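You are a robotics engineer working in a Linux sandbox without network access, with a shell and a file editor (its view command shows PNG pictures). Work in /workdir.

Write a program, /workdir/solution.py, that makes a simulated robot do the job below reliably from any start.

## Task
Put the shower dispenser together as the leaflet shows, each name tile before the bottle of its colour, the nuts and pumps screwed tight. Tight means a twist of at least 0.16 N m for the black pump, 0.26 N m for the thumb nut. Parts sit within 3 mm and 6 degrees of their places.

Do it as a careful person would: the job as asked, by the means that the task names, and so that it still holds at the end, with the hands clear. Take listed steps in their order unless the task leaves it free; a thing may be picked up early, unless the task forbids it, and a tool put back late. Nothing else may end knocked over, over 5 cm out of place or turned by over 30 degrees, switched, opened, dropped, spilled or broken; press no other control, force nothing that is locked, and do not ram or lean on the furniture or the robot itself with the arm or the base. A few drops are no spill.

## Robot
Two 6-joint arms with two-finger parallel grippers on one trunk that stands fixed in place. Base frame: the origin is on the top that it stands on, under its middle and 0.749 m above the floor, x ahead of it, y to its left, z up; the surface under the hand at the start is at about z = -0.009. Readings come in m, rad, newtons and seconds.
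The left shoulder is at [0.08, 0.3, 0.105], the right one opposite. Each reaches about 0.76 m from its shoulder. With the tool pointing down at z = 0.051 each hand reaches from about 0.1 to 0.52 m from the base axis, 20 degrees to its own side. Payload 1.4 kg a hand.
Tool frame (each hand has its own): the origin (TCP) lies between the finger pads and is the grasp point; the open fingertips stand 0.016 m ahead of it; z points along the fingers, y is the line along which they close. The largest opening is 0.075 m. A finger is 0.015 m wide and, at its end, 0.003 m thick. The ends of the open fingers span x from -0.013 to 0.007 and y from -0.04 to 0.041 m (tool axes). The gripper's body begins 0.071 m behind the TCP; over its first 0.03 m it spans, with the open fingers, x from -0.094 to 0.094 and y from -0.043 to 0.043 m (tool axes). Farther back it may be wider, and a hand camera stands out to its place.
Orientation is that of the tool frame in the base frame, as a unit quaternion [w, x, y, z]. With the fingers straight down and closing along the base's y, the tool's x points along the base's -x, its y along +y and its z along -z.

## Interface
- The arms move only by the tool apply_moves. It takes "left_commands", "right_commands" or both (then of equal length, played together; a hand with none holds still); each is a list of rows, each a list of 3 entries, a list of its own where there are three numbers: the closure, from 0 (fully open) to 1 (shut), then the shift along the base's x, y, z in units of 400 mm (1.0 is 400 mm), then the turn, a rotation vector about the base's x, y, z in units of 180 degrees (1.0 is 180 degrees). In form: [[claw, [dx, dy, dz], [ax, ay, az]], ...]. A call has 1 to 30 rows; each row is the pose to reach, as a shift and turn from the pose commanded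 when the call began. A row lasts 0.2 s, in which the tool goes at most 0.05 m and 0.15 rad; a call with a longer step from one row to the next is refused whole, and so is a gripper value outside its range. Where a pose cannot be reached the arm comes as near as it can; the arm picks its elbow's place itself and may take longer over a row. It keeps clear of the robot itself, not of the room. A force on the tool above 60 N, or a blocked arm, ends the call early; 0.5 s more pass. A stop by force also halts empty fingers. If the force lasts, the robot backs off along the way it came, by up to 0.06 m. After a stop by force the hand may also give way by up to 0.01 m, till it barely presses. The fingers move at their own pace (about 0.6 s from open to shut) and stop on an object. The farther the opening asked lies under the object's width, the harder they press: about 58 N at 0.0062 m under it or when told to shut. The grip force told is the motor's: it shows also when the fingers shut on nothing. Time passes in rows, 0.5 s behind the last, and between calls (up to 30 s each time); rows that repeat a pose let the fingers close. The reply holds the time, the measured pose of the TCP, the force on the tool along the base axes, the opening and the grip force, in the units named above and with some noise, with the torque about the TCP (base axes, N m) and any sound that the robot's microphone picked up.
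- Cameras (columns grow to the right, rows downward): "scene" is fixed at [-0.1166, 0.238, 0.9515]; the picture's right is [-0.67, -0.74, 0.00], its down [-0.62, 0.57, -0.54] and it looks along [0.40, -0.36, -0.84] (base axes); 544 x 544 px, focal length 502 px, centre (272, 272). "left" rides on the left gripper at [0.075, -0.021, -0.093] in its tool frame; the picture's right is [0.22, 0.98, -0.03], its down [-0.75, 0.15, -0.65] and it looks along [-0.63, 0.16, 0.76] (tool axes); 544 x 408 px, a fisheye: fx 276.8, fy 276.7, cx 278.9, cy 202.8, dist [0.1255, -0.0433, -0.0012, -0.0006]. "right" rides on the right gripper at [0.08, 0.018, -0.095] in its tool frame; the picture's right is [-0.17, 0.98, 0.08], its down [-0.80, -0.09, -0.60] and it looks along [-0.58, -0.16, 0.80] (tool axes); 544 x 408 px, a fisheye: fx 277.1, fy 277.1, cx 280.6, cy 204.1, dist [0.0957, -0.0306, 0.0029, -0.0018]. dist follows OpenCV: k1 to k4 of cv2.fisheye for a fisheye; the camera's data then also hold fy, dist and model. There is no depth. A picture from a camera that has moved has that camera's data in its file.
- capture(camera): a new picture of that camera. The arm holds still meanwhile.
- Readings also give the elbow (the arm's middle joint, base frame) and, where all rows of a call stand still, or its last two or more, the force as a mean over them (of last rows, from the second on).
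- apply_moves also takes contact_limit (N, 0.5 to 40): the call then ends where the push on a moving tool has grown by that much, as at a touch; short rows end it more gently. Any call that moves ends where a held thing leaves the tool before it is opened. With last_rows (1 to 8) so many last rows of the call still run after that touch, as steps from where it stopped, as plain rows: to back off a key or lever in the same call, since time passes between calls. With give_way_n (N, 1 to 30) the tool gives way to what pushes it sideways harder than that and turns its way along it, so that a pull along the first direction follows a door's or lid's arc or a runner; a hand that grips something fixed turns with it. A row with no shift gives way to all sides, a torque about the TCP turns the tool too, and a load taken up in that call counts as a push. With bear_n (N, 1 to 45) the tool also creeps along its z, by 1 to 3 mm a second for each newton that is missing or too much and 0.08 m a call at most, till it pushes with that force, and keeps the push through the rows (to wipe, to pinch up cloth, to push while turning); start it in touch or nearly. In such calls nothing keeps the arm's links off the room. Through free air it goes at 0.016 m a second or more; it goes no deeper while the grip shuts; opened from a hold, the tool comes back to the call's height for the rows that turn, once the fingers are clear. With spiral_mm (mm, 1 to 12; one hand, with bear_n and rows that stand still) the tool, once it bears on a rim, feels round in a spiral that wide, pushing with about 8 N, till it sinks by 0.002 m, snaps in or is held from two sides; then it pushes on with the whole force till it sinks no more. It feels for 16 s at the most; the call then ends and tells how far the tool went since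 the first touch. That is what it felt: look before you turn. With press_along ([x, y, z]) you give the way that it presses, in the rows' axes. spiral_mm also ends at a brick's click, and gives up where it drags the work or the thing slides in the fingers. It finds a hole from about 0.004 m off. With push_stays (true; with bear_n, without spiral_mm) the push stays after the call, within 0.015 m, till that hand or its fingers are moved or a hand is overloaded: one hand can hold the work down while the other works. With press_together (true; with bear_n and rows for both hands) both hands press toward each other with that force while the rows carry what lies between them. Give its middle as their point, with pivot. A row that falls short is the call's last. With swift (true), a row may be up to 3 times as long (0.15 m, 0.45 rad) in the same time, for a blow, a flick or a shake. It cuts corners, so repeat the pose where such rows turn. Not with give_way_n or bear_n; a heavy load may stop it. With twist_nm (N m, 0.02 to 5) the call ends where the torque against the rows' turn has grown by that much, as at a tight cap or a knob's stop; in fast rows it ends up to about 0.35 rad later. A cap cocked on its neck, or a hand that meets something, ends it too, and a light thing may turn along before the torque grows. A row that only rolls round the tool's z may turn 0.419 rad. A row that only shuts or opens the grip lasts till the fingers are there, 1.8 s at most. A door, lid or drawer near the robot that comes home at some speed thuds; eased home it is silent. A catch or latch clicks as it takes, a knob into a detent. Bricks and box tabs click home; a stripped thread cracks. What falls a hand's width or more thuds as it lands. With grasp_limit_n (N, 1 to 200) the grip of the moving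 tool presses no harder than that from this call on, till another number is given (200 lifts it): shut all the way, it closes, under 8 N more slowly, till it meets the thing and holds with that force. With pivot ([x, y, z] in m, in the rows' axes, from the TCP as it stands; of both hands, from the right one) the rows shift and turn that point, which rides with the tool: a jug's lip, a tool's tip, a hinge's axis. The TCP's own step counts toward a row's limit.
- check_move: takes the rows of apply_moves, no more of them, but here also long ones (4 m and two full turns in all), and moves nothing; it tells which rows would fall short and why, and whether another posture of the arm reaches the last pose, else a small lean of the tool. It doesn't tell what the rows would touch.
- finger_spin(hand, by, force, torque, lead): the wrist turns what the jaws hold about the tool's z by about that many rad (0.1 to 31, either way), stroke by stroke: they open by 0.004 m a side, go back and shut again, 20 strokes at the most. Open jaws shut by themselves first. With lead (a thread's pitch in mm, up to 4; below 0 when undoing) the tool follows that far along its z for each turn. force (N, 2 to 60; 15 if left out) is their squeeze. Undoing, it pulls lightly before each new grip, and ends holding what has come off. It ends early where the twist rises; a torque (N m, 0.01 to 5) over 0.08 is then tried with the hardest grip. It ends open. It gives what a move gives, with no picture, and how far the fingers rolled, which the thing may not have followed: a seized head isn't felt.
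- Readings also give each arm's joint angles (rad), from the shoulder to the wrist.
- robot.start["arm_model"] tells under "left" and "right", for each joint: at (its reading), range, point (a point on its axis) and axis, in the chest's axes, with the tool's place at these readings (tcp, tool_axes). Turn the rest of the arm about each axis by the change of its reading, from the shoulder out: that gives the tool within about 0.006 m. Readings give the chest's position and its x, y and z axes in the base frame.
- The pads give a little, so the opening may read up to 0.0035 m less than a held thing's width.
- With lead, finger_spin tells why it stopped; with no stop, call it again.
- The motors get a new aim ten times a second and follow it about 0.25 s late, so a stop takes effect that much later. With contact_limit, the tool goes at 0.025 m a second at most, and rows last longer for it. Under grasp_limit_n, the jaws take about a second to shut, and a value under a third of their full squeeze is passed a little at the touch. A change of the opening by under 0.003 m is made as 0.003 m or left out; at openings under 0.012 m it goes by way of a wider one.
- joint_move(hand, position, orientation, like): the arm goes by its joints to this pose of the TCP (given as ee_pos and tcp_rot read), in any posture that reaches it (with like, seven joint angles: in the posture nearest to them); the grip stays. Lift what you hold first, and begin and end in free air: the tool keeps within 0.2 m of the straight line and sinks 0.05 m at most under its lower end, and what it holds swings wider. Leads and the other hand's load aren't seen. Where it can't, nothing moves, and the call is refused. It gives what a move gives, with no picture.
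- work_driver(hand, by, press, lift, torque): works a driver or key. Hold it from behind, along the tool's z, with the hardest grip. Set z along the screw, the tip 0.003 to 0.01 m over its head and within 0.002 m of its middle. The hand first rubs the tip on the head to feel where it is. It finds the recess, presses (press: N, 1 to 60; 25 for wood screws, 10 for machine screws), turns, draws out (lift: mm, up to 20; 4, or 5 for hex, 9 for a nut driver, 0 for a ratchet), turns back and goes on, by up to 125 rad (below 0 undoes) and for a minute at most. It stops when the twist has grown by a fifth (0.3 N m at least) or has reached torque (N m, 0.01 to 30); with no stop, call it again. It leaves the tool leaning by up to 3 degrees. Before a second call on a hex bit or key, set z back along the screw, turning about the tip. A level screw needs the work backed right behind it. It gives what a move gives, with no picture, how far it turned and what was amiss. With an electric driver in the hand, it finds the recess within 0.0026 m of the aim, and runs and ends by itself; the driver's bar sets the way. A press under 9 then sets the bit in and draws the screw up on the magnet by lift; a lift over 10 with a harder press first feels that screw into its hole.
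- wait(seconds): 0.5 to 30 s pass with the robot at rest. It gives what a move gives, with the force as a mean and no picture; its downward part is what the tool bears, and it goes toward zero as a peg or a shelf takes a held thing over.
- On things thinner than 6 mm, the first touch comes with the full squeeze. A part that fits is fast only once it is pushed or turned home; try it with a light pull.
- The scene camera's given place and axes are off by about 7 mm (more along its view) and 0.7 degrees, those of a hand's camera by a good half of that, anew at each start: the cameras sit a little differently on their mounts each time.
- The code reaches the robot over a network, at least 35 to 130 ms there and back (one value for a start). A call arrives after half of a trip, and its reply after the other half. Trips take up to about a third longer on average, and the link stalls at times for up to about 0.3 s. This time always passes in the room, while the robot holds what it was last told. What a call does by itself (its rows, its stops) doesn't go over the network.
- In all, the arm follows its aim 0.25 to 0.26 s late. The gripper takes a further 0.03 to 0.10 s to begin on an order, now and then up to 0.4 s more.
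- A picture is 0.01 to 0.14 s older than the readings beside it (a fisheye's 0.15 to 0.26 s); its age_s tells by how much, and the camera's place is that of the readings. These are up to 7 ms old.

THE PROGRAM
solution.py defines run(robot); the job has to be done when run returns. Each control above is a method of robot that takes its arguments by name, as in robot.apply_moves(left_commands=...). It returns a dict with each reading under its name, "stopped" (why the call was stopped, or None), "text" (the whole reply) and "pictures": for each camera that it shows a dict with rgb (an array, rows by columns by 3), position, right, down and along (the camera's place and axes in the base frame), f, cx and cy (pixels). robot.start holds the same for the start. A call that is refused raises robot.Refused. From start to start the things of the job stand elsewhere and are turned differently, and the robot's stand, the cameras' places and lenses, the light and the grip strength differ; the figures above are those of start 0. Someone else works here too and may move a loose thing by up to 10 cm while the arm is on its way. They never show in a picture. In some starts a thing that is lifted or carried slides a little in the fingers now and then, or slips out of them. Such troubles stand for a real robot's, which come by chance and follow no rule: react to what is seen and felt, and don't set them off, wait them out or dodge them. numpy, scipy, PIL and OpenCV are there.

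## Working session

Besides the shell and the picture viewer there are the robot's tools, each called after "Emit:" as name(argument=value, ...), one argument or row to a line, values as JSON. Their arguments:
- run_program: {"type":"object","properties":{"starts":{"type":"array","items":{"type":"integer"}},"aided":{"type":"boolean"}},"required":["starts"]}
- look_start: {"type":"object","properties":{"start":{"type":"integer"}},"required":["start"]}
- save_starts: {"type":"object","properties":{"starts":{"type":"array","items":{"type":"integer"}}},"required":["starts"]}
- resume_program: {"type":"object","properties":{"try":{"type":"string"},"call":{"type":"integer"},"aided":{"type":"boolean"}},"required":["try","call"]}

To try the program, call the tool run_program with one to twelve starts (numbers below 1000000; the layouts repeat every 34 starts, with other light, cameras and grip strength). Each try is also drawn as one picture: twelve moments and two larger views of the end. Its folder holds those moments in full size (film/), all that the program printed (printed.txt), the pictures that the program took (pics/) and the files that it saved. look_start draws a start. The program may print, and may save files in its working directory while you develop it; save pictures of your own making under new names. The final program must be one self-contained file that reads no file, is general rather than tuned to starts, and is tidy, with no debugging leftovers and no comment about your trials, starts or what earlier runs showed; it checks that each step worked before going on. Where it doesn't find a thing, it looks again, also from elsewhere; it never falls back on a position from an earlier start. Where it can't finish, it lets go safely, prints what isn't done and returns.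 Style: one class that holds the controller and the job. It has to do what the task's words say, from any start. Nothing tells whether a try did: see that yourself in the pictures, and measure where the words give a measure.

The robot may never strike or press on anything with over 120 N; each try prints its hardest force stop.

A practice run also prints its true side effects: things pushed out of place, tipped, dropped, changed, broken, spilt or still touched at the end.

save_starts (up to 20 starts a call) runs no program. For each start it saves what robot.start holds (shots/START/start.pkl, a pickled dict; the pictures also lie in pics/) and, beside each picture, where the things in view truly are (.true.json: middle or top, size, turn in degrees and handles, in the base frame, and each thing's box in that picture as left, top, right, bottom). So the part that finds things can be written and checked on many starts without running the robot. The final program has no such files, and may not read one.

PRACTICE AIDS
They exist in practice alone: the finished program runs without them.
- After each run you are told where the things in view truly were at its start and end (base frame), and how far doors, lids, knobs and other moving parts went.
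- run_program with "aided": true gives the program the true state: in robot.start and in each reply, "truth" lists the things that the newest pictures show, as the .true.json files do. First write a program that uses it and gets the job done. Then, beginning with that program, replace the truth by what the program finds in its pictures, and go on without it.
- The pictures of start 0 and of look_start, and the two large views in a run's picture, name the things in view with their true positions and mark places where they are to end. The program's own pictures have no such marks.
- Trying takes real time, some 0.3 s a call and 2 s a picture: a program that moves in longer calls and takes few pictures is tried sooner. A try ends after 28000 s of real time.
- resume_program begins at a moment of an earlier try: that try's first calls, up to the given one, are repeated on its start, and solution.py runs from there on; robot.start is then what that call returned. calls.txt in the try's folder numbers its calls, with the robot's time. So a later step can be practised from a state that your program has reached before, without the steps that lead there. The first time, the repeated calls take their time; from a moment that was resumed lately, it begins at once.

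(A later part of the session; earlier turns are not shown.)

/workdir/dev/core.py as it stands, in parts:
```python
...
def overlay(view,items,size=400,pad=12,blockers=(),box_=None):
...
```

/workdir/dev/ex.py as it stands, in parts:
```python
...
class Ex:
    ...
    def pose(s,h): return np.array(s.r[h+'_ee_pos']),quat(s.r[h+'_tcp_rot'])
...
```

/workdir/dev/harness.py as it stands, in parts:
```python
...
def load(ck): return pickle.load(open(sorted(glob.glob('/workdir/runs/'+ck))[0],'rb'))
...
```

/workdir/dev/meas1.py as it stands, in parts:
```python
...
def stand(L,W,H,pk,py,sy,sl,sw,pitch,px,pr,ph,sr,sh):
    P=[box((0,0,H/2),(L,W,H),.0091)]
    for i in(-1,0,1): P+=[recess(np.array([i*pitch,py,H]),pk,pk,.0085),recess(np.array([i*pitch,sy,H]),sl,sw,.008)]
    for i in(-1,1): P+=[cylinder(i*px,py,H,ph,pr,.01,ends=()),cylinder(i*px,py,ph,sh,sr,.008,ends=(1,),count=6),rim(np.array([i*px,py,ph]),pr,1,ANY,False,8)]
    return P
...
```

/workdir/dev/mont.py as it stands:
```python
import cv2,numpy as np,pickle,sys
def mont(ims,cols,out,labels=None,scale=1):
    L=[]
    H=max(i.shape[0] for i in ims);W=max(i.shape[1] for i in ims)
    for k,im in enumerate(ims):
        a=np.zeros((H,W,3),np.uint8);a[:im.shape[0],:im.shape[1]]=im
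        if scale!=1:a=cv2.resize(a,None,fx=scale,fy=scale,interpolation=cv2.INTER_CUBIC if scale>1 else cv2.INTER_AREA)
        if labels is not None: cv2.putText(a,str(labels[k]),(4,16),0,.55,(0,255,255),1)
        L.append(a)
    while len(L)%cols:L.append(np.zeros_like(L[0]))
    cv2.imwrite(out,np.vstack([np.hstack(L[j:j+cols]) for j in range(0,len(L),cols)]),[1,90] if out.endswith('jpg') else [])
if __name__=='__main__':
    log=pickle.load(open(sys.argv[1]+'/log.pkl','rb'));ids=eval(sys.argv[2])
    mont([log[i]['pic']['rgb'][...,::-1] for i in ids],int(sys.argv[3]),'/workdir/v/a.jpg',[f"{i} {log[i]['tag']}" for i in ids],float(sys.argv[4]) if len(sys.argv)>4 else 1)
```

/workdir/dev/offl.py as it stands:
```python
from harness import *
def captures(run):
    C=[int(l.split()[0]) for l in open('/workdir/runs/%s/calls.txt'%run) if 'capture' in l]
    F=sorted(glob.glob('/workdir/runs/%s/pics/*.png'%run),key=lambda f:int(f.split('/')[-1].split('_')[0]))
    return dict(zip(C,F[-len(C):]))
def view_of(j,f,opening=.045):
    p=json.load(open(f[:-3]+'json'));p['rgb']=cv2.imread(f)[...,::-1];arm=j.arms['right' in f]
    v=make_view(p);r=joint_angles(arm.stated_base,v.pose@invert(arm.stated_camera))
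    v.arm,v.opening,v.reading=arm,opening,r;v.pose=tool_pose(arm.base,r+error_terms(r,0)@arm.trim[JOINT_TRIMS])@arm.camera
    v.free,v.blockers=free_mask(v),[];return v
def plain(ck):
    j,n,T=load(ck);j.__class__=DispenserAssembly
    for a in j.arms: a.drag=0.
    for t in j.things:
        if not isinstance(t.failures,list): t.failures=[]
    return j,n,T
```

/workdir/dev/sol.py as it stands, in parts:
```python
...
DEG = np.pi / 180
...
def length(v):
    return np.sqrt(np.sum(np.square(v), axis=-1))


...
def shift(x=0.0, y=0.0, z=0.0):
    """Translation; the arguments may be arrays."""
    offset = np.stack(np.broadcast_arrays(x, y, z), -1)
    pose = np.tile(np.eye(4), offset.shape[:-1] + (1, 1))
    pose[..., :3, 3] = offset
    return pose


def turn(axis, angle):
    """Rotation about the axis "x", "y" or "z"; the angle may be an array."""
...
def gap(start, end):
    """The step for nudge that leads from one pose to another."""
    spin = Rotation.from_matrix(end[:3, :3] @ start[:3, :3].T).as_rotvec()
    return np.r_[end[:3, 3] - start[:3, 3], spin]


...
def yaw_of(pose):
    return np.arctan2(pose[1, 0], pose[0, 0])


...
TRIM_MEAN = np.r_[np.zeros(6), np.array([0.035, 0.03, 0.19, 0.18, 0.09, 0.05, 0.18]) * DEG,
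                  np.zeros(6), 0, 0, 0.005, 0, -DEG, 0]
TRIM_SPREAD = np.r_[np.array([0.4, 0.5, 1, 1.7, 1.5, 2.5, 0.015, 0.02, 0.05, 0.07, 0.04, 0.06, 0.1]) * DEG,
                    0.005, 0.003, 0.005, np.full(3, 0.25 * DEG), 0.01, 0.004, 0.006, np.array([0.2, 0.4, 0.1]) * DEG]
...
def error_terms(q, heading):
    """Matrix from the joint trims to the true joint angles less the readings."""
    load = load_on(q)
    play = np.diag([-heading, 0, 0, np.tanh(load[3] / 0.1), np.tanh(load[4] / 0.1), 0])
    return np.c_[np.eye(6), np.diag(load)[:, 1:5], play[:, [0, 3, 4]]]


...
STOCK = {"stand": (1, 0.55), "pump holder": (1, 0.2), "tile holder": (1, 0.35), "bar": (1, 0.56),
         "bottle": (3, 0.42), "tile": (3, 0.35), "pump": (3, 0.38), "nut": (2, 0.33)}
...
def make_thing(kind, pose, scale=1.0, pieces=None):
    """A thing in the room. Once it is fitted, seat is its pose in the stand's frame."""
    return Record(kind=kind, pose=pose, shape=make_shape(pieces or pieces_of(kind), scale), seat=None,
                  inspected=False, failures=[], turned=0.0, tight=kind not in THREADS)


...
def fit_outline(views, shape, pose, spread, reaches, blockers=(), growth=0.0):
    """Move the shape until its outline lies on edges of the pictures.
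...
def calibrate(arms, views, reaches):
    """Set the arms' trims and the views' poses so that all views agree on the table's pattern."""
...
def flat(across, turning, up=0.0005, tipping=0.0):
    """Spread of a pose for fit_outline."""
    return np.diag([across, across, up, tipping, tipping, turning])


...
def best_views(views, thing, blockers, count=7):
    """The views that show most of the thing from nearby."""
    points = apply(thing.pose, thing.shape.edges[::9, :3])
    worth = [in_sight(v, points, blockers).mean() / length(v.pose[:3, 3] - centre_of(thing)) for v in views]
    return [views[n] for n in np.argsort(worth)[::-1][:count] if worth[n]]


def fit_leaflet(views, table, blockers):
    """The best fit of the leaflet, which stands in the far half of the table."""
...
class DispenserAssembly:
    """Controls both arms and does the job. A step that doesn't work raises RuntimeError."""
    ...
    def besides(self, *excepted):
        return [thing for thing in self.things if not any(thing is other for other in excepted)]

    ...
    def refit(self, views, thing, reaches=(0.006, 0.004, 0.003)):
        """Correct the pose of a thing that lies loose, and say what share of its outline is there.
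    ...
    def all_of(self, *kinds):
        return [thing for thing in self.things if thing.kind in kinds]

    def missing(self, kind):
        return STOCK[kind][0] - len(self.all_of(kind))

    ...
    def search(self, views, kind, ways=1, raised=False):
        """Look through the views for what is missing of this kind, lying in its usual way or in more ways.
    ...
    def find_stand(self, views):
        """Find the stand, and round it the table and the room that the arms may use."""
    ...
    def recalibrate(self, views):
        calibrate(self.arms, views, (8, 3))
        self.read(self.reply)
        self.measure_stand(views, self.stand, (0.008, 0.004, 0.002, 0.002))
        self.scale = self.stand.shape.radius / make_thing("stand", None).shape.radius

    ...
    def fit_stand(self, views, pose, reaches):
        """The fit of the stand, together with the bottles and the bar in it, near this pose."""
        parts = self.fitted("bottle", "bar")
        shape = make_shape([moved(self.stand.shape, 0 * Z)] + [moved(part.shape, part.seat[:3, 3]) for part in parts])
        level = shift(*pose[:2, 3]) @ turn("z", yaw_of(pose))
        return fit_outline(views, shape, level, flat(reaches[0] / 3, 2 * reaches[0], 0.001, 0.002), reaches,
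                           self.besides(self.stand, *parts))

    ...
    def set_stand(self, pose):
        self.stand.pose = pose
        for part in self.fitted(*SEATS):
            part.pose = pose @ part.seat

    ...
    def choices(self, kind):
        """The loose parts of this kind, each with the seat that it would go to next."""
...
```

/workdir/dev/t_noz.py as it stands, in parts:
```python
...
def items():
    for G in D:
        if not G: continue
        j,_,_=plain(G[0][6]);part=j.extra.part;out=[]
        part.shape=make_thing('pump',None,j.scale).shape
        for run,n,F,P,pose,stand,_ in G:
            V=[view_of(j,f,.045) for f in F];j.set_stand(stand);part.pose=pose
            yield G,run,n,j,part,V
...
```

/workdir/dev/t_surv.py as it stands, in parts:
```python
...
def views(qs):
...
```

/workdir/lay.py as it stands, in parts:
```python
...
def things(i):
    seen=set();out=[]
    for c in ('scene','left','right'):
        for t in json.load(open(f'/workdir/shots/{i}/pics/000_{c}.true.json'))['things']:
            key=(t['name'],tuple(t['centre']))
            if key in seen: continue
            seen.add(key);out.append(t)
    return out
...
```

```bash
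cd /workdir/dev && cat > t_track.py <<'E'
"""t_track.py RUN: recalibrate from the saved pictures and follow the stand"""
from offl import *
def pic(f):
    p=json.load(open(f[:-3]+'json'));p['rgb']=cv2.imread(f)[...,::-1];return p
def rebuild(run):
    k=run.split('start')[1]
    start=pickle.load(open('/workdir/shots/%s/start.pkl'%k,'rb'))
    j=DispenserAssembly(Record(start=start));C=captures(run);views=[];last={}
    for n,f in C.items():
        if n>112: break
        v=view_of(j,f,.013);h=np.sign(v.reading[0]-last.get(v.arm.name,0));last[v.arm.name]=v.reading[0]
        v.terms=error_terms(v.reading,h);views.append(v)
    calibrate(j.arms,views[:36],(32,10));j.find_stand(views[:36]);j.recalibrate(views)
    return j,C
if __name__=='__main__':
  run=sys.argv[1];j,C=rebuild(run);p0=j.stand.pose;prev=p0
  T={int(l.split()[0]):float(l.split()[1]) for l in open('/workdir/runs/%s/calls.txt'%run)}
  JM=[int(l.split()[0]) for l in open('/workdir/runs/%s/calls.txt'%run) if 'joint_move' in l][::2];pn=0
  print(run,'scale %.3f'%j.scale,p0[:2,3],yaw_of(p0)/DEG,'stops at',JM)
  for n,f in C.items():
    if n<=112: continue
    v=view_of(j,f)
    fits=[j.fit_stand([v],j.stand.pose,first+(.006,.003,.002,.001)) for first in ((),(.018,.012,.008),(.03,.02,.012,.008))]
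    fit=max(fits,key=lambda f:f.share)
    if fit.count>120 and fit.share>.33:
        j.stand.pose=fit.pose;g=gap(prev,fit.pose)
        if length(g[:2])>.003 or abs(g[5])>1.2*DEG:
            G=gap(p0,fit.pose);print(n,'t%.0f'%T[n],v.arm.name[0],'%.2f'%fit.share,'step %.0f %.0f %.1f'%(*g[:2]*1e3,g[5]/DEG),' total %.0f %.0f %.1f'%(*G[:2]*1e3,G[5]/DEG),'stops',[m for m in JM if pn<m<n]);prev=fit.pose;pn=n
E
ls ../shots | tr '\n' ' '
```

```text
0 1 10 11 12 13 14 15 16 17 18 19 2 20 21 22 23 24 25 26 27 28 29 3 30 31 32 33 34 35 36 37 38 4 41 5 6 8 9 
```

Emit:
save_starts(
  starts=[113,118,123,124],
)

```text
shots/113: start.pkl, pics/000_scene.true.json, pics/000_right.true.json, pics/000_left.true.json
shots/118: start.pkl, pics/000_scene.true.json, pics/000_right.true.json, pics/000_left.true.json
shots/123: start.pkl, pics/000_scene.true.json, pics/000_right.true.json, pics/000_left.true.json
shots/124: start.pkl, pics/000_scene.true.json, pics/000_right.true.json, pics/000_left.true.json
```

```bash
cd /workdir/dev && (timeout 500 python t_track.py 045_start124 > /tmp/a124.txt 2>&1 & timeout 500 python t_track.py 045_start113 > /tmp/a113.txt 2>&1; wait); cat /tmp/a124.txt /tmp/a113.txt
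```

```text
045_start124 scale 0.923 [ 0.349 -0.213] -84.10891446927579 stops at [638, 650, 750, 763, 1132, 1274, 1317, 1329, 1464, 1480, 1672, 1684, 1696]
217 t525 l 0.49 step 4 -2 -0.2  total 4 -2 -0.2 stops []
218 t525 r 0.74 step -4 2 0.2  total -1 1 0.1 stops []
220 t527 l 0.53 step 4 -2 -0.2  total 4 -2 -0.1 stops []
221 t527 r 0.74 step -5 2 0.2  total -1 1 0.1 stops []
232 t544 l 0.52 step 4 -2 -0.3  total 4 -2 -0.2 stops []
233 t545 r 0.75 step -4 2 0.3  total -1 1 0.1 stops []
246 t564 l 0.49 step 6 -2 -0.3  total 5 -2 -0.2 stops []
247 t564 r 0.74 step -6 2 0.3  total -1 0 0.1 stops []
259 t582 l 0.49 step 5 -2 -0.3  total 5 -2 -0.2 stops []
260 t582 r 0.72 step -5 2 0.3  total -1 0 0.1 stops []
269 t602 l 0.56 step 10 -4 -0.2  total 10 -3 -0.1 stops []
280 t632 r 0.51 step -10 4 0.1  total 0 0 0.0 stops []
281 t632 l 0.62 step -1 3 0.3  total -1 3 0.4 stops []
284 t636 r 0.46 step 2 -4 -0.7  total 1 -1 -0.3 stops []
285 t636 l 0.61 step -2 4 0.6  total -1 3 0.3 stops []
297 t654 r 0.50 step 2 -4 -0.5  total 1 -0 -0.2 stops []
298 t654 l 0.57 step -1 4 0.6  total -1 3 0.4 stops []
305 t672 r 0.56 step 1 -4 -0.5  total 0 -1 -0.1 stops []
343 t748 l 0.62 step -2 5 0.6  total -1 4 0.5 stops []
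353 t763 r 0.36 step 3 -2 -0.2  total 2 2 0.3 stops []
354 t763 l 0.62 step -3 3 0.2  total -2 4 0.5 stops []
372 t790 r 0.34 step 2 -3 -0.5  total 0 1 0.1 stops []
373 t790 l 0.64 step -2 3 0.5  total -1 4 0.5 stops []
385 t808 r 0.36 step 3 -4 -0.4  total 1 1 0.1 stops []
386 t808 l 0.62 step -3 4 0.5  total -2 4 0.5 stops []
392 t822 r 0.51 step 1 -3 -0.7  total -0 1 -0.1 stops []
435 t913 r 0.39 step 3 -1 -0.3  total 3 0 -0.4 stops []
045_start113 scale 0.991 [ 0.346 -0.213] -83.78870642823794 stops at [508, 520, 532, 777, 790, 953, 968, 982, 1164, 1178, 1191, 1372, 1385, 1397]
312 t673 r 0.42 step 3 -1 -1.1  total 3 -1 -1.1 stops []
331 t718 r 0.48 step -4 1 1.5  total -1 0 0.4 stops []
417 t902 r 0.54 step -1 -2 -1.3  total -2 -1 -0.9 stops []
514 t1120 r 0.50 step -4 -0 -0.9  total -6 -2 -1.8 stops [508]
553 t1188 r 0.39 step -3 1 -0.8  total -9 -1 -2.6 stops [520, 532]
554 t1188 l 0.60 step 2 -2 0.3  total -6 -3 -2.4 stops []
797 t1678 r 0.54 step -7 8 3.0  total -14 5 0.6 stops [777, 790]
868 t1836 r 0.36 step 0 -3 -0.2  total -13 2 0.5 stops []
960 t2069 l 0.36 step -2 2 -0.2  total -15 4 0.2 stops [953]
989 t2111 l 0.50 step -8 5 -4.9  total -24 9 -4.7 stops [968, 982]
1184 t2541 l 0.47 step -2 2 -1.6  total -26 11 -6.3 stops [1164, 1178]
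1196 t2561 l 0.46 step -3 2 -1.5  total -29 14 -7.8 stops [1191]
1255 t2677 r 0.46 step 0 -3 -0.2  total -29 10 -8.0 stops []
1307 t2786 r 0.47 step -0 3 0.5  total -29 14 -7.5 stops []
1343 t2874 r 0.43 step -1 -3 -1.1  total -29 11 -8.6 stops []
1391 t2973 r 0.35 step -5 7 -3.6  total -34 18 -12.3 stops [1372, 1385]
1403 t2994 r 0.37 step 1 5 -1.5  total -33 22 -13.8 stops [1397]
1442 t3080 l 0.40 step 4 4 1.7  total -29 27 -12.0 stops []
1456 t3100 r 0.58 step -4 -3 -1.9  total -34 24 -13.9 stops []
1472 t3121 l 0.42 step 5 4 1.8  total -29 28 -12.1 stops []
1481 t3136 r 0.55 step -5 -4 -1.9  total -33 23 -13.9 stops []
1512 t3177 r 0.54 step -8 -0 -0.9  total -41 23 -14.8 stops []
1529 t3196 l 0.44 step 2 0 1.5  total -39 23 -13.3 stops []
1560 t3244 r 0.57 step -2 -0 -1.4  total -41 23 -14.6 stops []
```

```bash
cd /workdir; grep -l "MOVED bar rest" runs/04[0-4]*/log.txt; cd dev; cat core.py | head -40; python - <<'E'
import sys
L=[l.split() for l in open('/workdir/runs/045_start123/calls.txt')]
s=''
for l in L[100:480]:
    s+={'capture':'C','apply_moves':'.','joint_move':'J'}[l[3]]
    if int(l[0])%50==0: s+=' %s\n'%l[0]
print(s)
E
```

```text
runs/040_start24/log.txt
runs/041_start10/log.txt
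runs/041_start22/log.txt
runs/041_start6/log.txt
runs/042_start54/log.txt
import os
os.environ.setdefault('OPENBLAS_NUM_THREADS','1')
import glob,pickle,sys,time,json
sys.path.insert(0,'/workdir/dev')
from sol import *
import sol
from mont import mont
cv2.setNumThreads(1)
np.set_printoptions(precision=3,suppress=True,linewidth=170)
def gam(im,g=.7): return (255*(im/255.)**g).astype(np.uint8)
def overlay(view,items,size=400,pad=12,blockers=(),box_=None):
    tr=[outline(view,s,p,blockers) for s,p in items]
    P=np.vstack([t.pixels for t in tr]+[np.zeros((0,2))])
    if box_ is not None: lo,hi=np.array(box_[0],float),np.array(box_[1],float)
    elif len(P)<2: lo,hi=np.zeros(2),np.array([544.,408])
    else: lo,hi=P.min(0)-pad,P.max(0)+pad
    k=size/max(hi-lo);c=(lo+hi)/2
    M=np.array([[k,0,size/2-k*c[0]],[0,k,size/2-k*c[1]]])
    im=gam(cv2.warpAffine(np.ascontiguousarray(view.rgb[...,::-1]),M,(size,size),flags=cv2.INTER_CUBIC))
    for t in tr:
        for p,a in zip(t.pixels,agreement(t)): cv2.circle(im,tuple(np.round((k*p+M[:,2])*4).astype(int)),5,(0,int(255*a),int(255*(1-a))),-1,cv2.LINE_AA,2)
    return im
KEY={'stand':'stand','pump holder':'pump holder','tile holder':'tile holder','bar':'locking','bottle':'bottle','tile':'name tile','pump':'black pump','nut':'nut'}
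def report(j,T,V=None):
    o=[]
    for k in STOCK:
        TT=[t for t in T if KEY[k] in t['name']];s=k+':'
        for th in j.all_of(k):
            if not TT: s+=' ?';continue
            t=min(TT,key=lambda t:length(centre_of(th)[:2]-t['centre'][:2]));s+=' %.0f'%(1e3*length(centre_of(th)[:2]-t['centre'][:2]))
            if V: s+='(%.2f)'%j.refit(V,th)
            if k in('bottle','tile') and not j.missing(k) and ('teal','cream','orange')[sum(x.redness<th.redness for x in j.all_of(k))] not in t['name']: s+='COLOUR!'
        o.append(s+' MISSING'*j.missing(k))
    return ' '.join(o)
..C.C.C.C.C.C.C.C.C.C..C.C.C.C.C.C.C...C......CC.. 150
CC............CC......C.C...C..........CC.CC...... 200
......CC......C.C...C...........CC..CC............ 250
.CC.........CC.CC...CC......C.C.C.C.C...C.C.C.C.C. 300
C.C.C.C.C.C.C.C.C.C.C.C.C..C.C.C.C.C.C.C.C.C.C.C.C 350
.C.C.C.C.C...C.C..C.C.C..C.C.C..C.C.C..C.C..C.C.C. 400
C.C..C..C.C.C.C.C..C.C.C.C.C.C..C..C.C.C.C.C.C.C.C 450
.C.C.C.C..C.C.C.C.C.C.C.C..C.C
```

View /workdir/runs/045_start123/film.png

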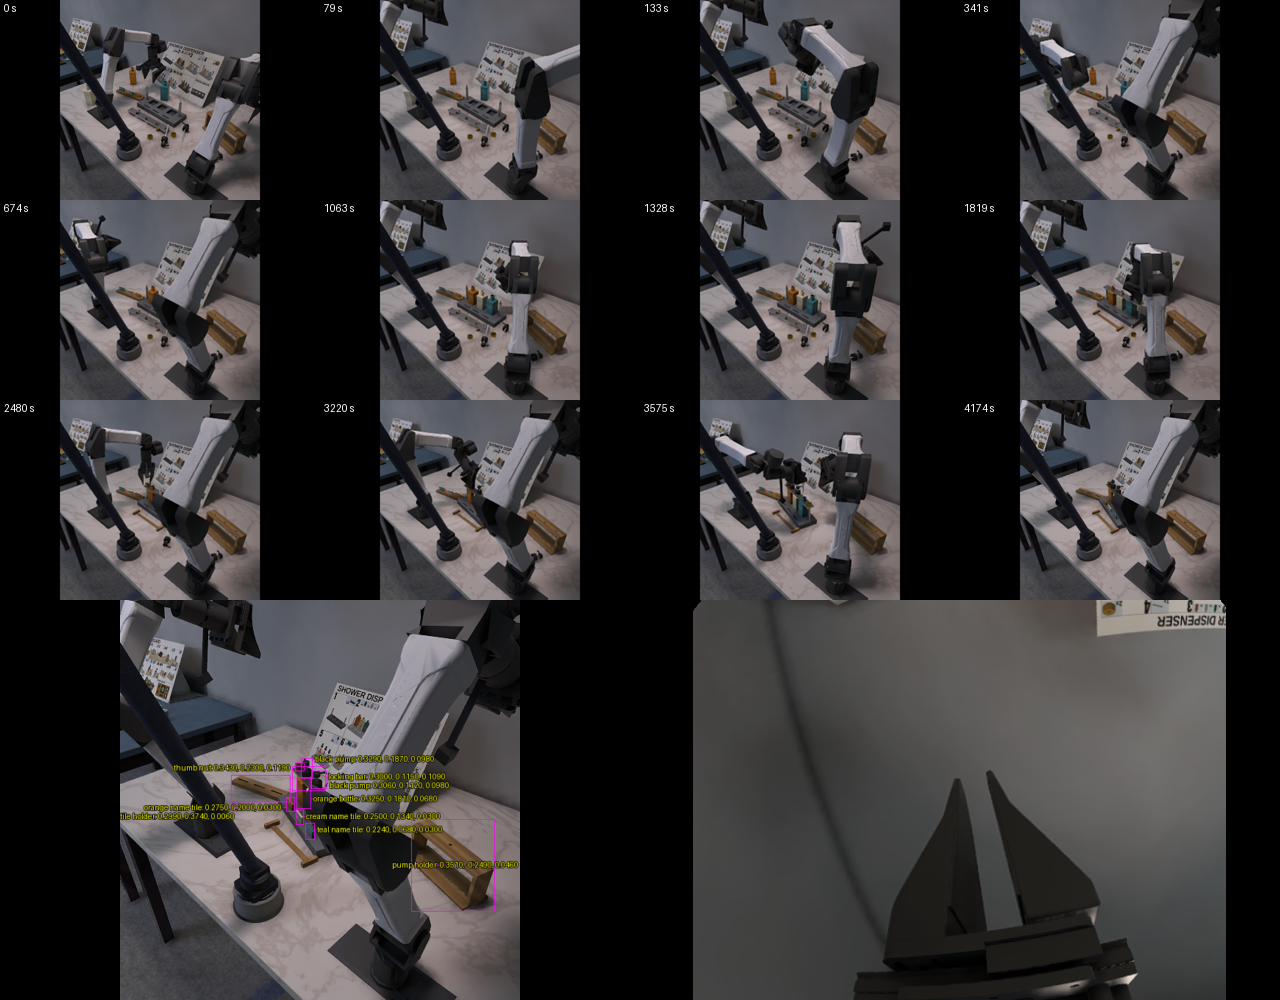

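```bash
cd /workdir/dev && cat > t_x.py <<'E'
from t_track import *
j,C=rebuild('045_start123')
V=[view_of(j,f,.013) for n,f in C.items() if n<=118]
fit=fit_leaflet(V,j.table,j.things);j.things.append(make_thing('leaflet',fit.pose,fit.factor))
for k in STOCK: j.search(V,k,1+(k=='pump holder'))
print({k:j.missing(k) for k in STOCK},j.scale)
bar=j.all_of('bar')[0] if j.all_of('bar') else make_thing('bar',shift(.194,.094,.012*j.scale)@turn('z',93*DEG),j.scale)
print('survey',j.refit(V,bar),bar.pose)
pickle.dump((j,C,bar),open('/tmp/x.pkl','wb'))
j.things=[t for t in j.things if t.kind!='bottle']
ims=[]
for n,f in C.items():
    if 284<n<520:
        v=view_of(j,f,.06)
        r=fit_outline([v],bar.shape,bar.pose,flat(.003,0.01,.002),(.005,.003,.002),j.besides(bar))
        if r.count>90:
            print(n,v.arm.name,'%.2f'%r.share,r.count,'d %.2f'%length(v.pose[:3,3]-bar.pose[:3,3]),fmt(gap(bar.pose,r.pose)))
            if len(ims)<6: ims.append(overlay(v,[(bar.shape,r.pose)],500))
cv2.imwrite('/workdir/v/a.jpg',np.vstack([np.hstack(ims[:3]),np.hstack(ims[3:])]))
E
python t_x.py; grep -h "refit3 bar" ../runs/04[0-4]*/log.txt | awk '{print $5}' | sort -n | tr '\n' ' '
```

```text
{'stand': 0, 'pump holder': 0, 'tile holder': 0, 'bar': 0, 'bottle': 0, 'tile': 0, 'pump': 0, 'nut': 0} 0.946010181370436
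survey 0.5720873122779312 [[ 0.061  0.998  0.002  0.193]
 [-0.998  0.061  0.006  0.098]
 [ 0.006 -0.003  1.     0.014]
 [ 0.     0.     0.     1.   ]]
285 left 0.88 145 d 0.24 [-2.2 -1.5 0.6 | 0.0 -0.0 -0.5]
287 left 0.72 170 d 0.26 [-1.7 2.8 -2.8 | 0.0 -0.0 -1.7]
313 left 0.38 147 d 0.53 [-4.9 -2.2 -2.1 | -0.0 -0.0 -0.1]
315 left 0.21 99 d 0.45 [-1.2 -1.1 0.0 | 0.0 -0.0 -1.2]
321 left 0.88 116 d 0.50 [-0.6 -0.3 -1.5 | -0.0 -0.0 -0.3]
323 left 0.83 171 d 0.58 [-0.5 -1.5 -1.5 | 0.0 0.0 -0.1]
325 left 0.65 146 d 0.66 [-0.7 0.5 -1.8 | 0.0 -0.0 0.3]
328 right 0.56 106 d 0.77 [2.6 -1.7 1.5 | 0.0 -0.0 0.6]
330 right 0.68 168 d 0.69 [-1.1 1.6 -0.9 | 0.0 -0.0 0.3]
332 right 0.76 169 d 0.57 [-2.0 0.6 -0.8 | -0.0 -0.0 0.4]
334 right 0.59 134 d 0.49 [0.5 0.1 -0.5 | 0.0 -0.0 0.0]
338 right 0.56 136 d 0.52 [3.1 -0.1 0.0 | 0.0 -0.0 -0.0]
340 right 0.18 133 d 0.67 [-0.8 -1.5 -0.5 | -0.0 -0.0 0.4]
346 right 0.64 166 d 0.44 [0.6 -0.2 0.7 | 0.0 -0.0 0.1]
360 right 0.33 107 d 0.50 [1.8 1.1 -1.0 | 0.0 -0.0 -0.5]
376 right 0.59 91 d 0.49 [-1.0 0.4 -0.1 | 0.0 0.0 0.2]
378 right 0.48 140 d 0.25 [-0.7 0.4 -0.5 | 0.0 -0.0 -0.0]
380 right 0.53 110 d 0.24 [1.9 -0.6 1.1 | 0.0 0.0 -0.2]
383 right 0.68 104 d 0.22 [2.3 -0.0 -1.1 | 0.0 -0.0 -0.3]
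385 right 0.68 168 d 0.30 [0.2 0.8 -1.0 | 0.0 -0.0 -0.0]
387 right 0.36 167 d 0.32 [-0.5 0.0 -0.9 | 0.0 0.0 0.0]
401 left 0.43 165 d 0.34 [-1.3 -1.1 2.4 | 0.0 -0.0 -0.3]
413 right 0.71 94 d 0.56 [-0.1 -1.0 0.1 | 0.0 -0.0 -0.2]
424 left 0.42 157 d 0.34 [0.2 -1.3 0.5 | 0.0 -0.0 0.1]
426 left 0.82 95 d 0.38 [0.8 -1.7 0.7 | 0.0 -0.0 0.1]
438 right 0.48 100 d 0.26 [-1.0 0.2 -1.1 | 0.0 0.0 0.0]
440 right 0.71 101 d 0.20 [-1.2 0.9 0.8 | 0.0 -0.0 -0.2]
444 right 0.14 137 d 0.32 [0.9 3.4 0.1 | -0.0 -0.0 -0.9]
446 right 0.34 105 d 0.37 [-1.1 0.6 0.2 | 0.0 0.0 0.1]
482 right 0.70 141 d 0.37 [-1.4 -0.3 0.6 | 0.0 -0.0 -0.1]
484 right 0.86 161 d 0.29 [0.7 0.7 -1.8 | 0.0 -0.0 -0.1]
486 right 0.86 146 d 0.31 [1.0 0.3 -2.4 | 0.0 -0.0 -0.3]
488 right 0.71 98 d 0.23 [2.9 0.3 -1.4 | 0.0 -0.0 -0.6]
511 left 0.43 146 d 0.53 [-5.2 -2.8 -0.0 | 0.0 -0.0 -0.0]
513 left 0.22 103 d 0.45 [1.7 -0.9 0.5 | 0.0 -0.0 -1.7]
519 left 0.89 120 d 0.50 [-0.8 -0.4 -1.4 | 0.0 -0.0 -0.2]
0.51 0.52 0.53 0.53 0.54 0.54 0.55 0.57 0.58 0.58 0.58 0.58 0.59 0.59 0.60 0.60 0.60 0.60 0.60 0.60 0.60 0.60 0.61 0.61 0.61 0.61 0.62 0.62 0.62 0.62 0.62 0.62 0.62 0.63 0.63 0.63 0.64 0.64 0.65 0.65 0.65 0.65 0.65 0.65 0.66 0.66 0.66 0.66 0.66 0.66 0.66 0.66 0.67 0.67 0.67 0.67 0.67 0.67 0.67 0.67 0.67 0.67 0.67 0.67 0.67 0.67 0.68 0.68 0.68 0.68 0.68 0.68 0.68 0.68 0.68 0.68 0.68 0.69 0.69 0.69 0.69 0.69 0.69 0.69 0.69 0.69 0.70 0.70 0.70 0.70 0.70 0.70 0.70 0.70 0.70 0.70 0.70 0.71 0.71 0.71 0.71 0.71 0.71 0.71 0.71 0.72 0.72 0.72 0.72 0.72 0.72 0.72 0.72 0.72 0.72 0.73 0.73 0.73 0.73 0.73 0.73 0.73 0.73 0.73 0.73 0.73 0.74 0.74 0.74 0.74 0.74 0.74 0.74 0.74 0.74 0.74 0.74 0.75 0.75 0.75 0.76 0.76 0.76 0.76 0.76 0.76 0.76 0.76 0.76 0.76 0.76 0.76 0.77 0.77 0.77 0.77 0.78 0.78 0.78 0.79 0.81 0.82 
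```

View /workdir/v/a.jpg

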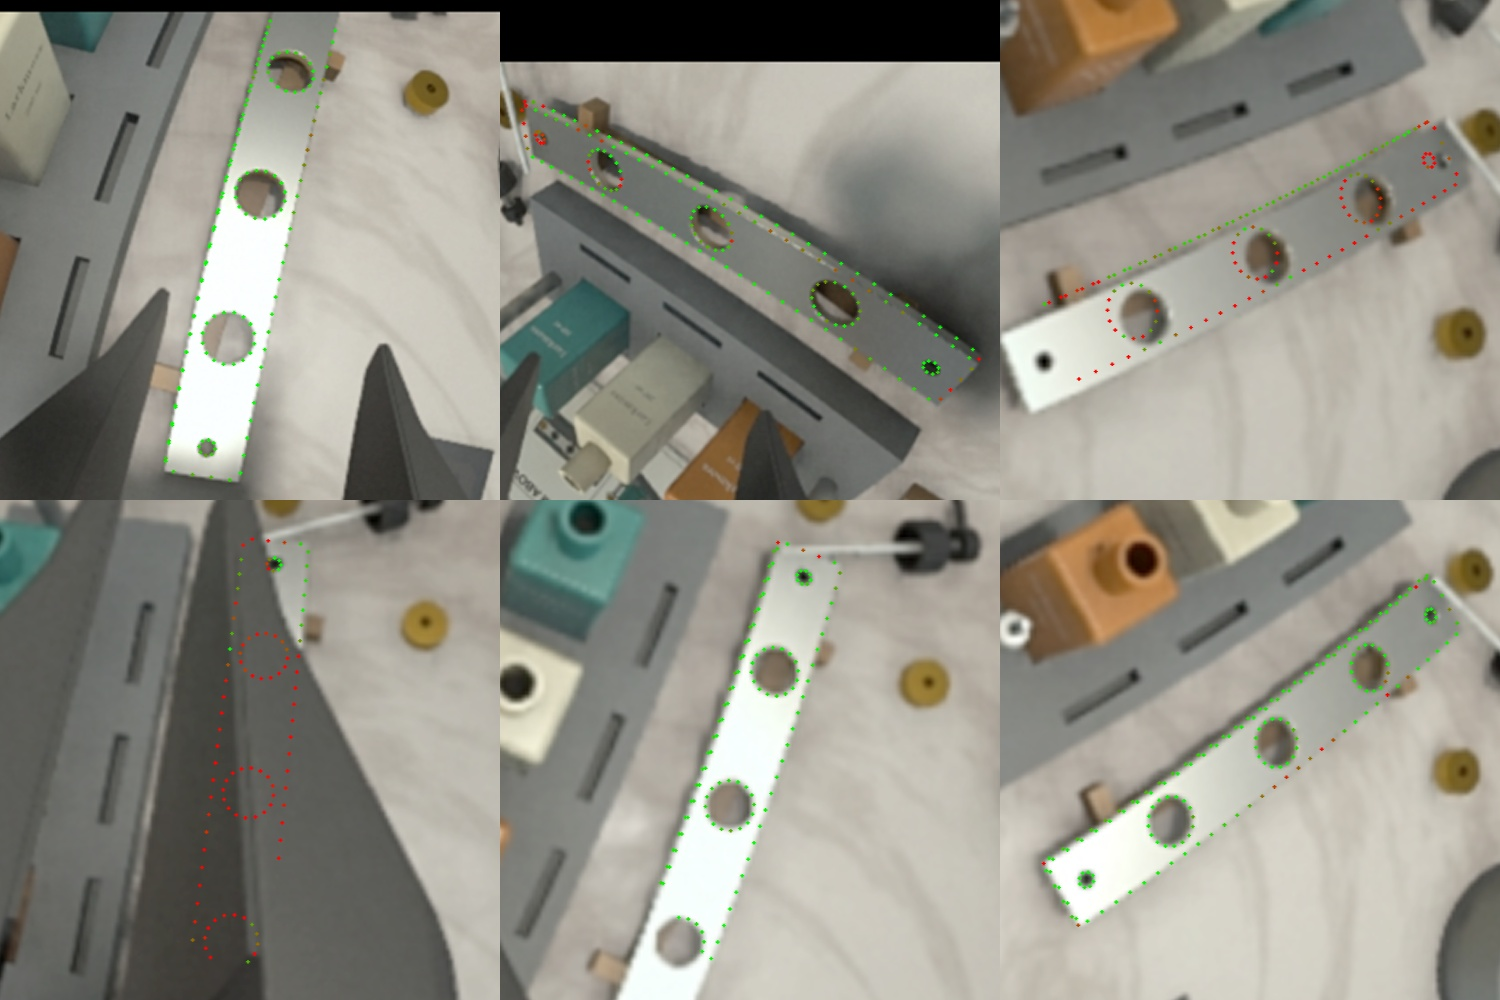

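```bash
cd /workdir/dev && cat > t_x.py <<'E'
from t_track import *
import copy
j,C,bar=pickle.load(open('/tmp/x.pkl','rb'))
for b,seat in j.choices('bottle'): b.seat=seat
j.set_stand(j.stand.pose)
close=[view_of(j,C[n],.057) for n in (283,285,287)]
print(j.refit(close,bar,(.008,.005)),j.refit(close,bar,(.005,.003,.002)),bar.pose)
fits=[fit_outline([v],bar.shape,bar.pose,flat(.002,0,.002),(.003,.002),j.besides(bar)) for v in close];print([(f.share,f.count) for f in fits])
fits2=[fit_outline([v],bar.shape,bar.pose,flat(.002,.01,.002),(.005,.003,.002),j.besides(bar)) for v in close];print([(f.share,f.count,fmt(gap(bar.pose,f.pose))) for f in fits2])
for v in close: f=j.fit_stand([v],j.stand.pose,(.012,.006,.003,.002));print(f.share,f.count,fmt(gap(j.stand.pose,f.pose)),v.reading)
print(j.arms[0].trim/TRIM_SPREAD-TRIM_MEAN/TRIM_SPREAD);print(j.arms[1].trim/TRIM_SPREAD-TRIM_MEAN/TRIM_SPREAD)
cv2.imwrite('/workdir/v/a.jpg',np.hstack([overlay(v,[(bar.shape,bar.pose),(j.stand.shape,j.stand.pose)],600) for v in close]))
j.things=j.besides(bar)
V=close+[view_of(j,f,.013) for n,f in C.items() if 288<n<372]
class J(DispenserAssembly):
    def refit(s,views,thing,*a):
        r=super().refit(views,thing,*a);bv=best_views(views,thing,s.things)
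        sg=[fit_outline([v],thing.shape,thing.pose,flat(.002,.01,.002),(.005,.003,.002),s.things).share for v in bv]
        print('%.2f'%r,thing.pose[:3,3],'%.0f'%(yaw_of(thing.pose)/DEG),np.array(sg),'%.2f'%np.mean(sg));return r
j.__class__=J
j.search(V,'bar',2);print(j.missing('bar'))
E
python t_x.py
```

```text
Traceback (most recent call last):
  File "/workdir/dev/t_x.py", line 4, in <module>
    for b,seat in j.choices('bottle'): b.seat=seat
                  ~~~~~~~~~^^^^^^^^^^
  File "/workdir/dev/sol.py", line 1945, in choices
    return [(part, seats[place]) for part, place in zip(by_colour, self.order) if part.seat is None]
                                                    ~~~^^^^^^^^^^^^^^^^^^^^^^^
TypeError: 'NoneType' object is not iterable
```

View /workdir/v/a.jpg

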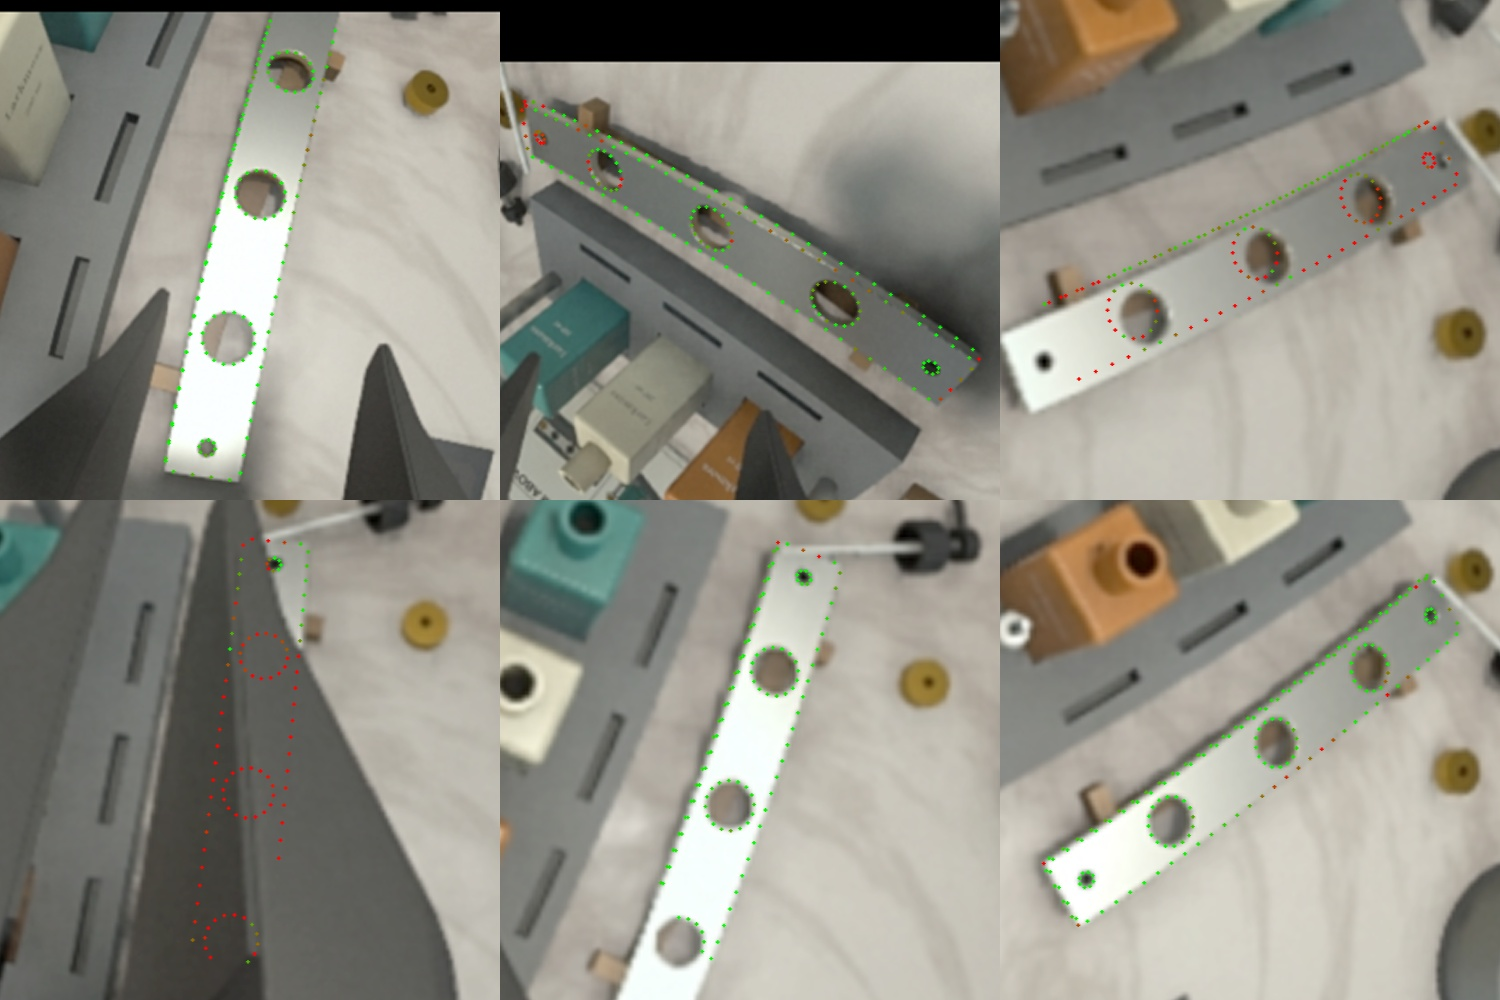

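```bash
cd /workdir/dev && sed -i "s/^for b,seat in j.choices/j.order=[2,1,0]\nfor b,seat in j.choices/" t_x.py && python t_x.py
```

```text
0.4715421492884628 0.5797708750938486 [[ 0.052  0.999  0.008  0.191]
 [-0.998  0.052 -0.02   0.097]
 [-0.02  -0.007  1.     0.012]
 [ 0.     0.     0.     1.   ]]
[(np.float64(0.5180581137756995), 143), (np.float64(0.8630176407615996), 146), (np.float64(0.809654153824875), 170)]
[(np.float64(0.6526140100667639), 145, '[3.2 1.8 1.2 | 0.0 0.0 0.6]'), (np.float64(0.8644323358199106), 146, '[0.2 -0.6 2.6 | -0.0 -0.0 -0.1]'), (np.float64(0.8269555985582678), 170, '[0.6 3.8 -0.8 | 0.0 -0.0 0.1]')]
0.8635078128984942 411 [-0.1 0.3 0.2 | 0.3 0.0 -0.4] [-0.43  -0.579  2.265  1.211  0.35  -1.139]
0.8245092209238499 190 [-2.6 -2.4 0.8 | -0.0 0.1 -0.5] [ 0.16  -0.364  2.444  1.354  0.762 -1.412]
0.7530172564824253 408 [-3.3 2.1 -1.2 | 0.9 -0.1 -0.7] [-0.601 -0.974  2.419  1.099  0.247 -0.66 ]
[-1.185  1.061 -0.624 -2.382 -1.635  0.138  0.747 -0.124  0.118 -0.215 -1.688 -0.512  0.762 -0.009 -0.348  1.761  0.318 -0.58   0.077 -1.939 -0.175 -0.101 -0.853  0.813
 -0.302]
[ 0.363  1.67   0.306  2.551 -0.374  0.031  0.179  0.152  0.51   0.238 -1.056  0.767  0.35  -0.991 -0.928  0.233 -0.639 -1.217  0.151  1.939  0.175 -0.939  0.77  -0.722
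  0.099]
0.50 [0.192 0.098 0.014] -86 [0.727 0.882 0.649 0.639 0.894 0.407 0.759] 0.71
0.39 [0.197 0.027 0.015] -86 [0.313 0.568 0.741 0.602 0.568 0.503 0.336] 0.52
0.35 [0.194 0.051 0.011] 93 [0.436 0.392 0.549 0.526 0.35  0.508 0.319] 0.44
0.37 [0.188 0.169 0.014] -86 [0.515 0.655 0.431 0.427 0.534 0.124 0.669] 0.48
0.21 [ 0.234 -0.034  0.012] -158 [0.196 0.258 0.223 0.155 0.246 0.237 0.309] 0.23
0.21 [0.223 0.033 0.013] -65 [0.257 0.267 0.242 0.186 0.256 0.243 0.216] 0.24
0.15 [ 0.301 -0.111  0.011] -32 [0.268 0.104 0.144 0.063 0.181 0.118 0.148] 0.15
0.15 [ 0.172 -0.075  0.01 ] -1 [0.178 0.131 0.192 0.162 0.106 0.199 0.185] 0.16
0.41 [0.193 0.098 0.009] -86 [0.788 0.885 0.661 0.633 0.891 0.234 0.768] 0.69
0.28 [0.199 0.038 0.   ] 93 [0.294 0.37  0.389 0.497 0.418 0.381 0.47 ] 0.40
0.30 [0.192 0.06  0.005] -87 [0.228 0.499 0.226 0.217 0.494 0.321 0.469] 0.35
0.30 [ 0.203 -0.007  0.003] 93 [0.393 0.345 0.328 0.351 0.342 0.313 0.369] 0.35
0.33 [0.194 0.02  0.002] 93 [0.313 0.322 0.684 0.613 0.418 0.248 0.364] 0.42
0.26 [0.191 0.137 0.004] -88 [0.46  0.24  0.227 0.299 0.352 0.241 0.345] 0.31
0.31 [ 0.189  0.084 -0.   ] -86 [0.257 0.65  0.209 0.207 0.549 0.473 0.43 ] 0.40
0.25 [0.188 0.167 0.005] 96 [0.316 0.645 0.275 0.375 0.473 0.184 0.406] 0.38
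1
```

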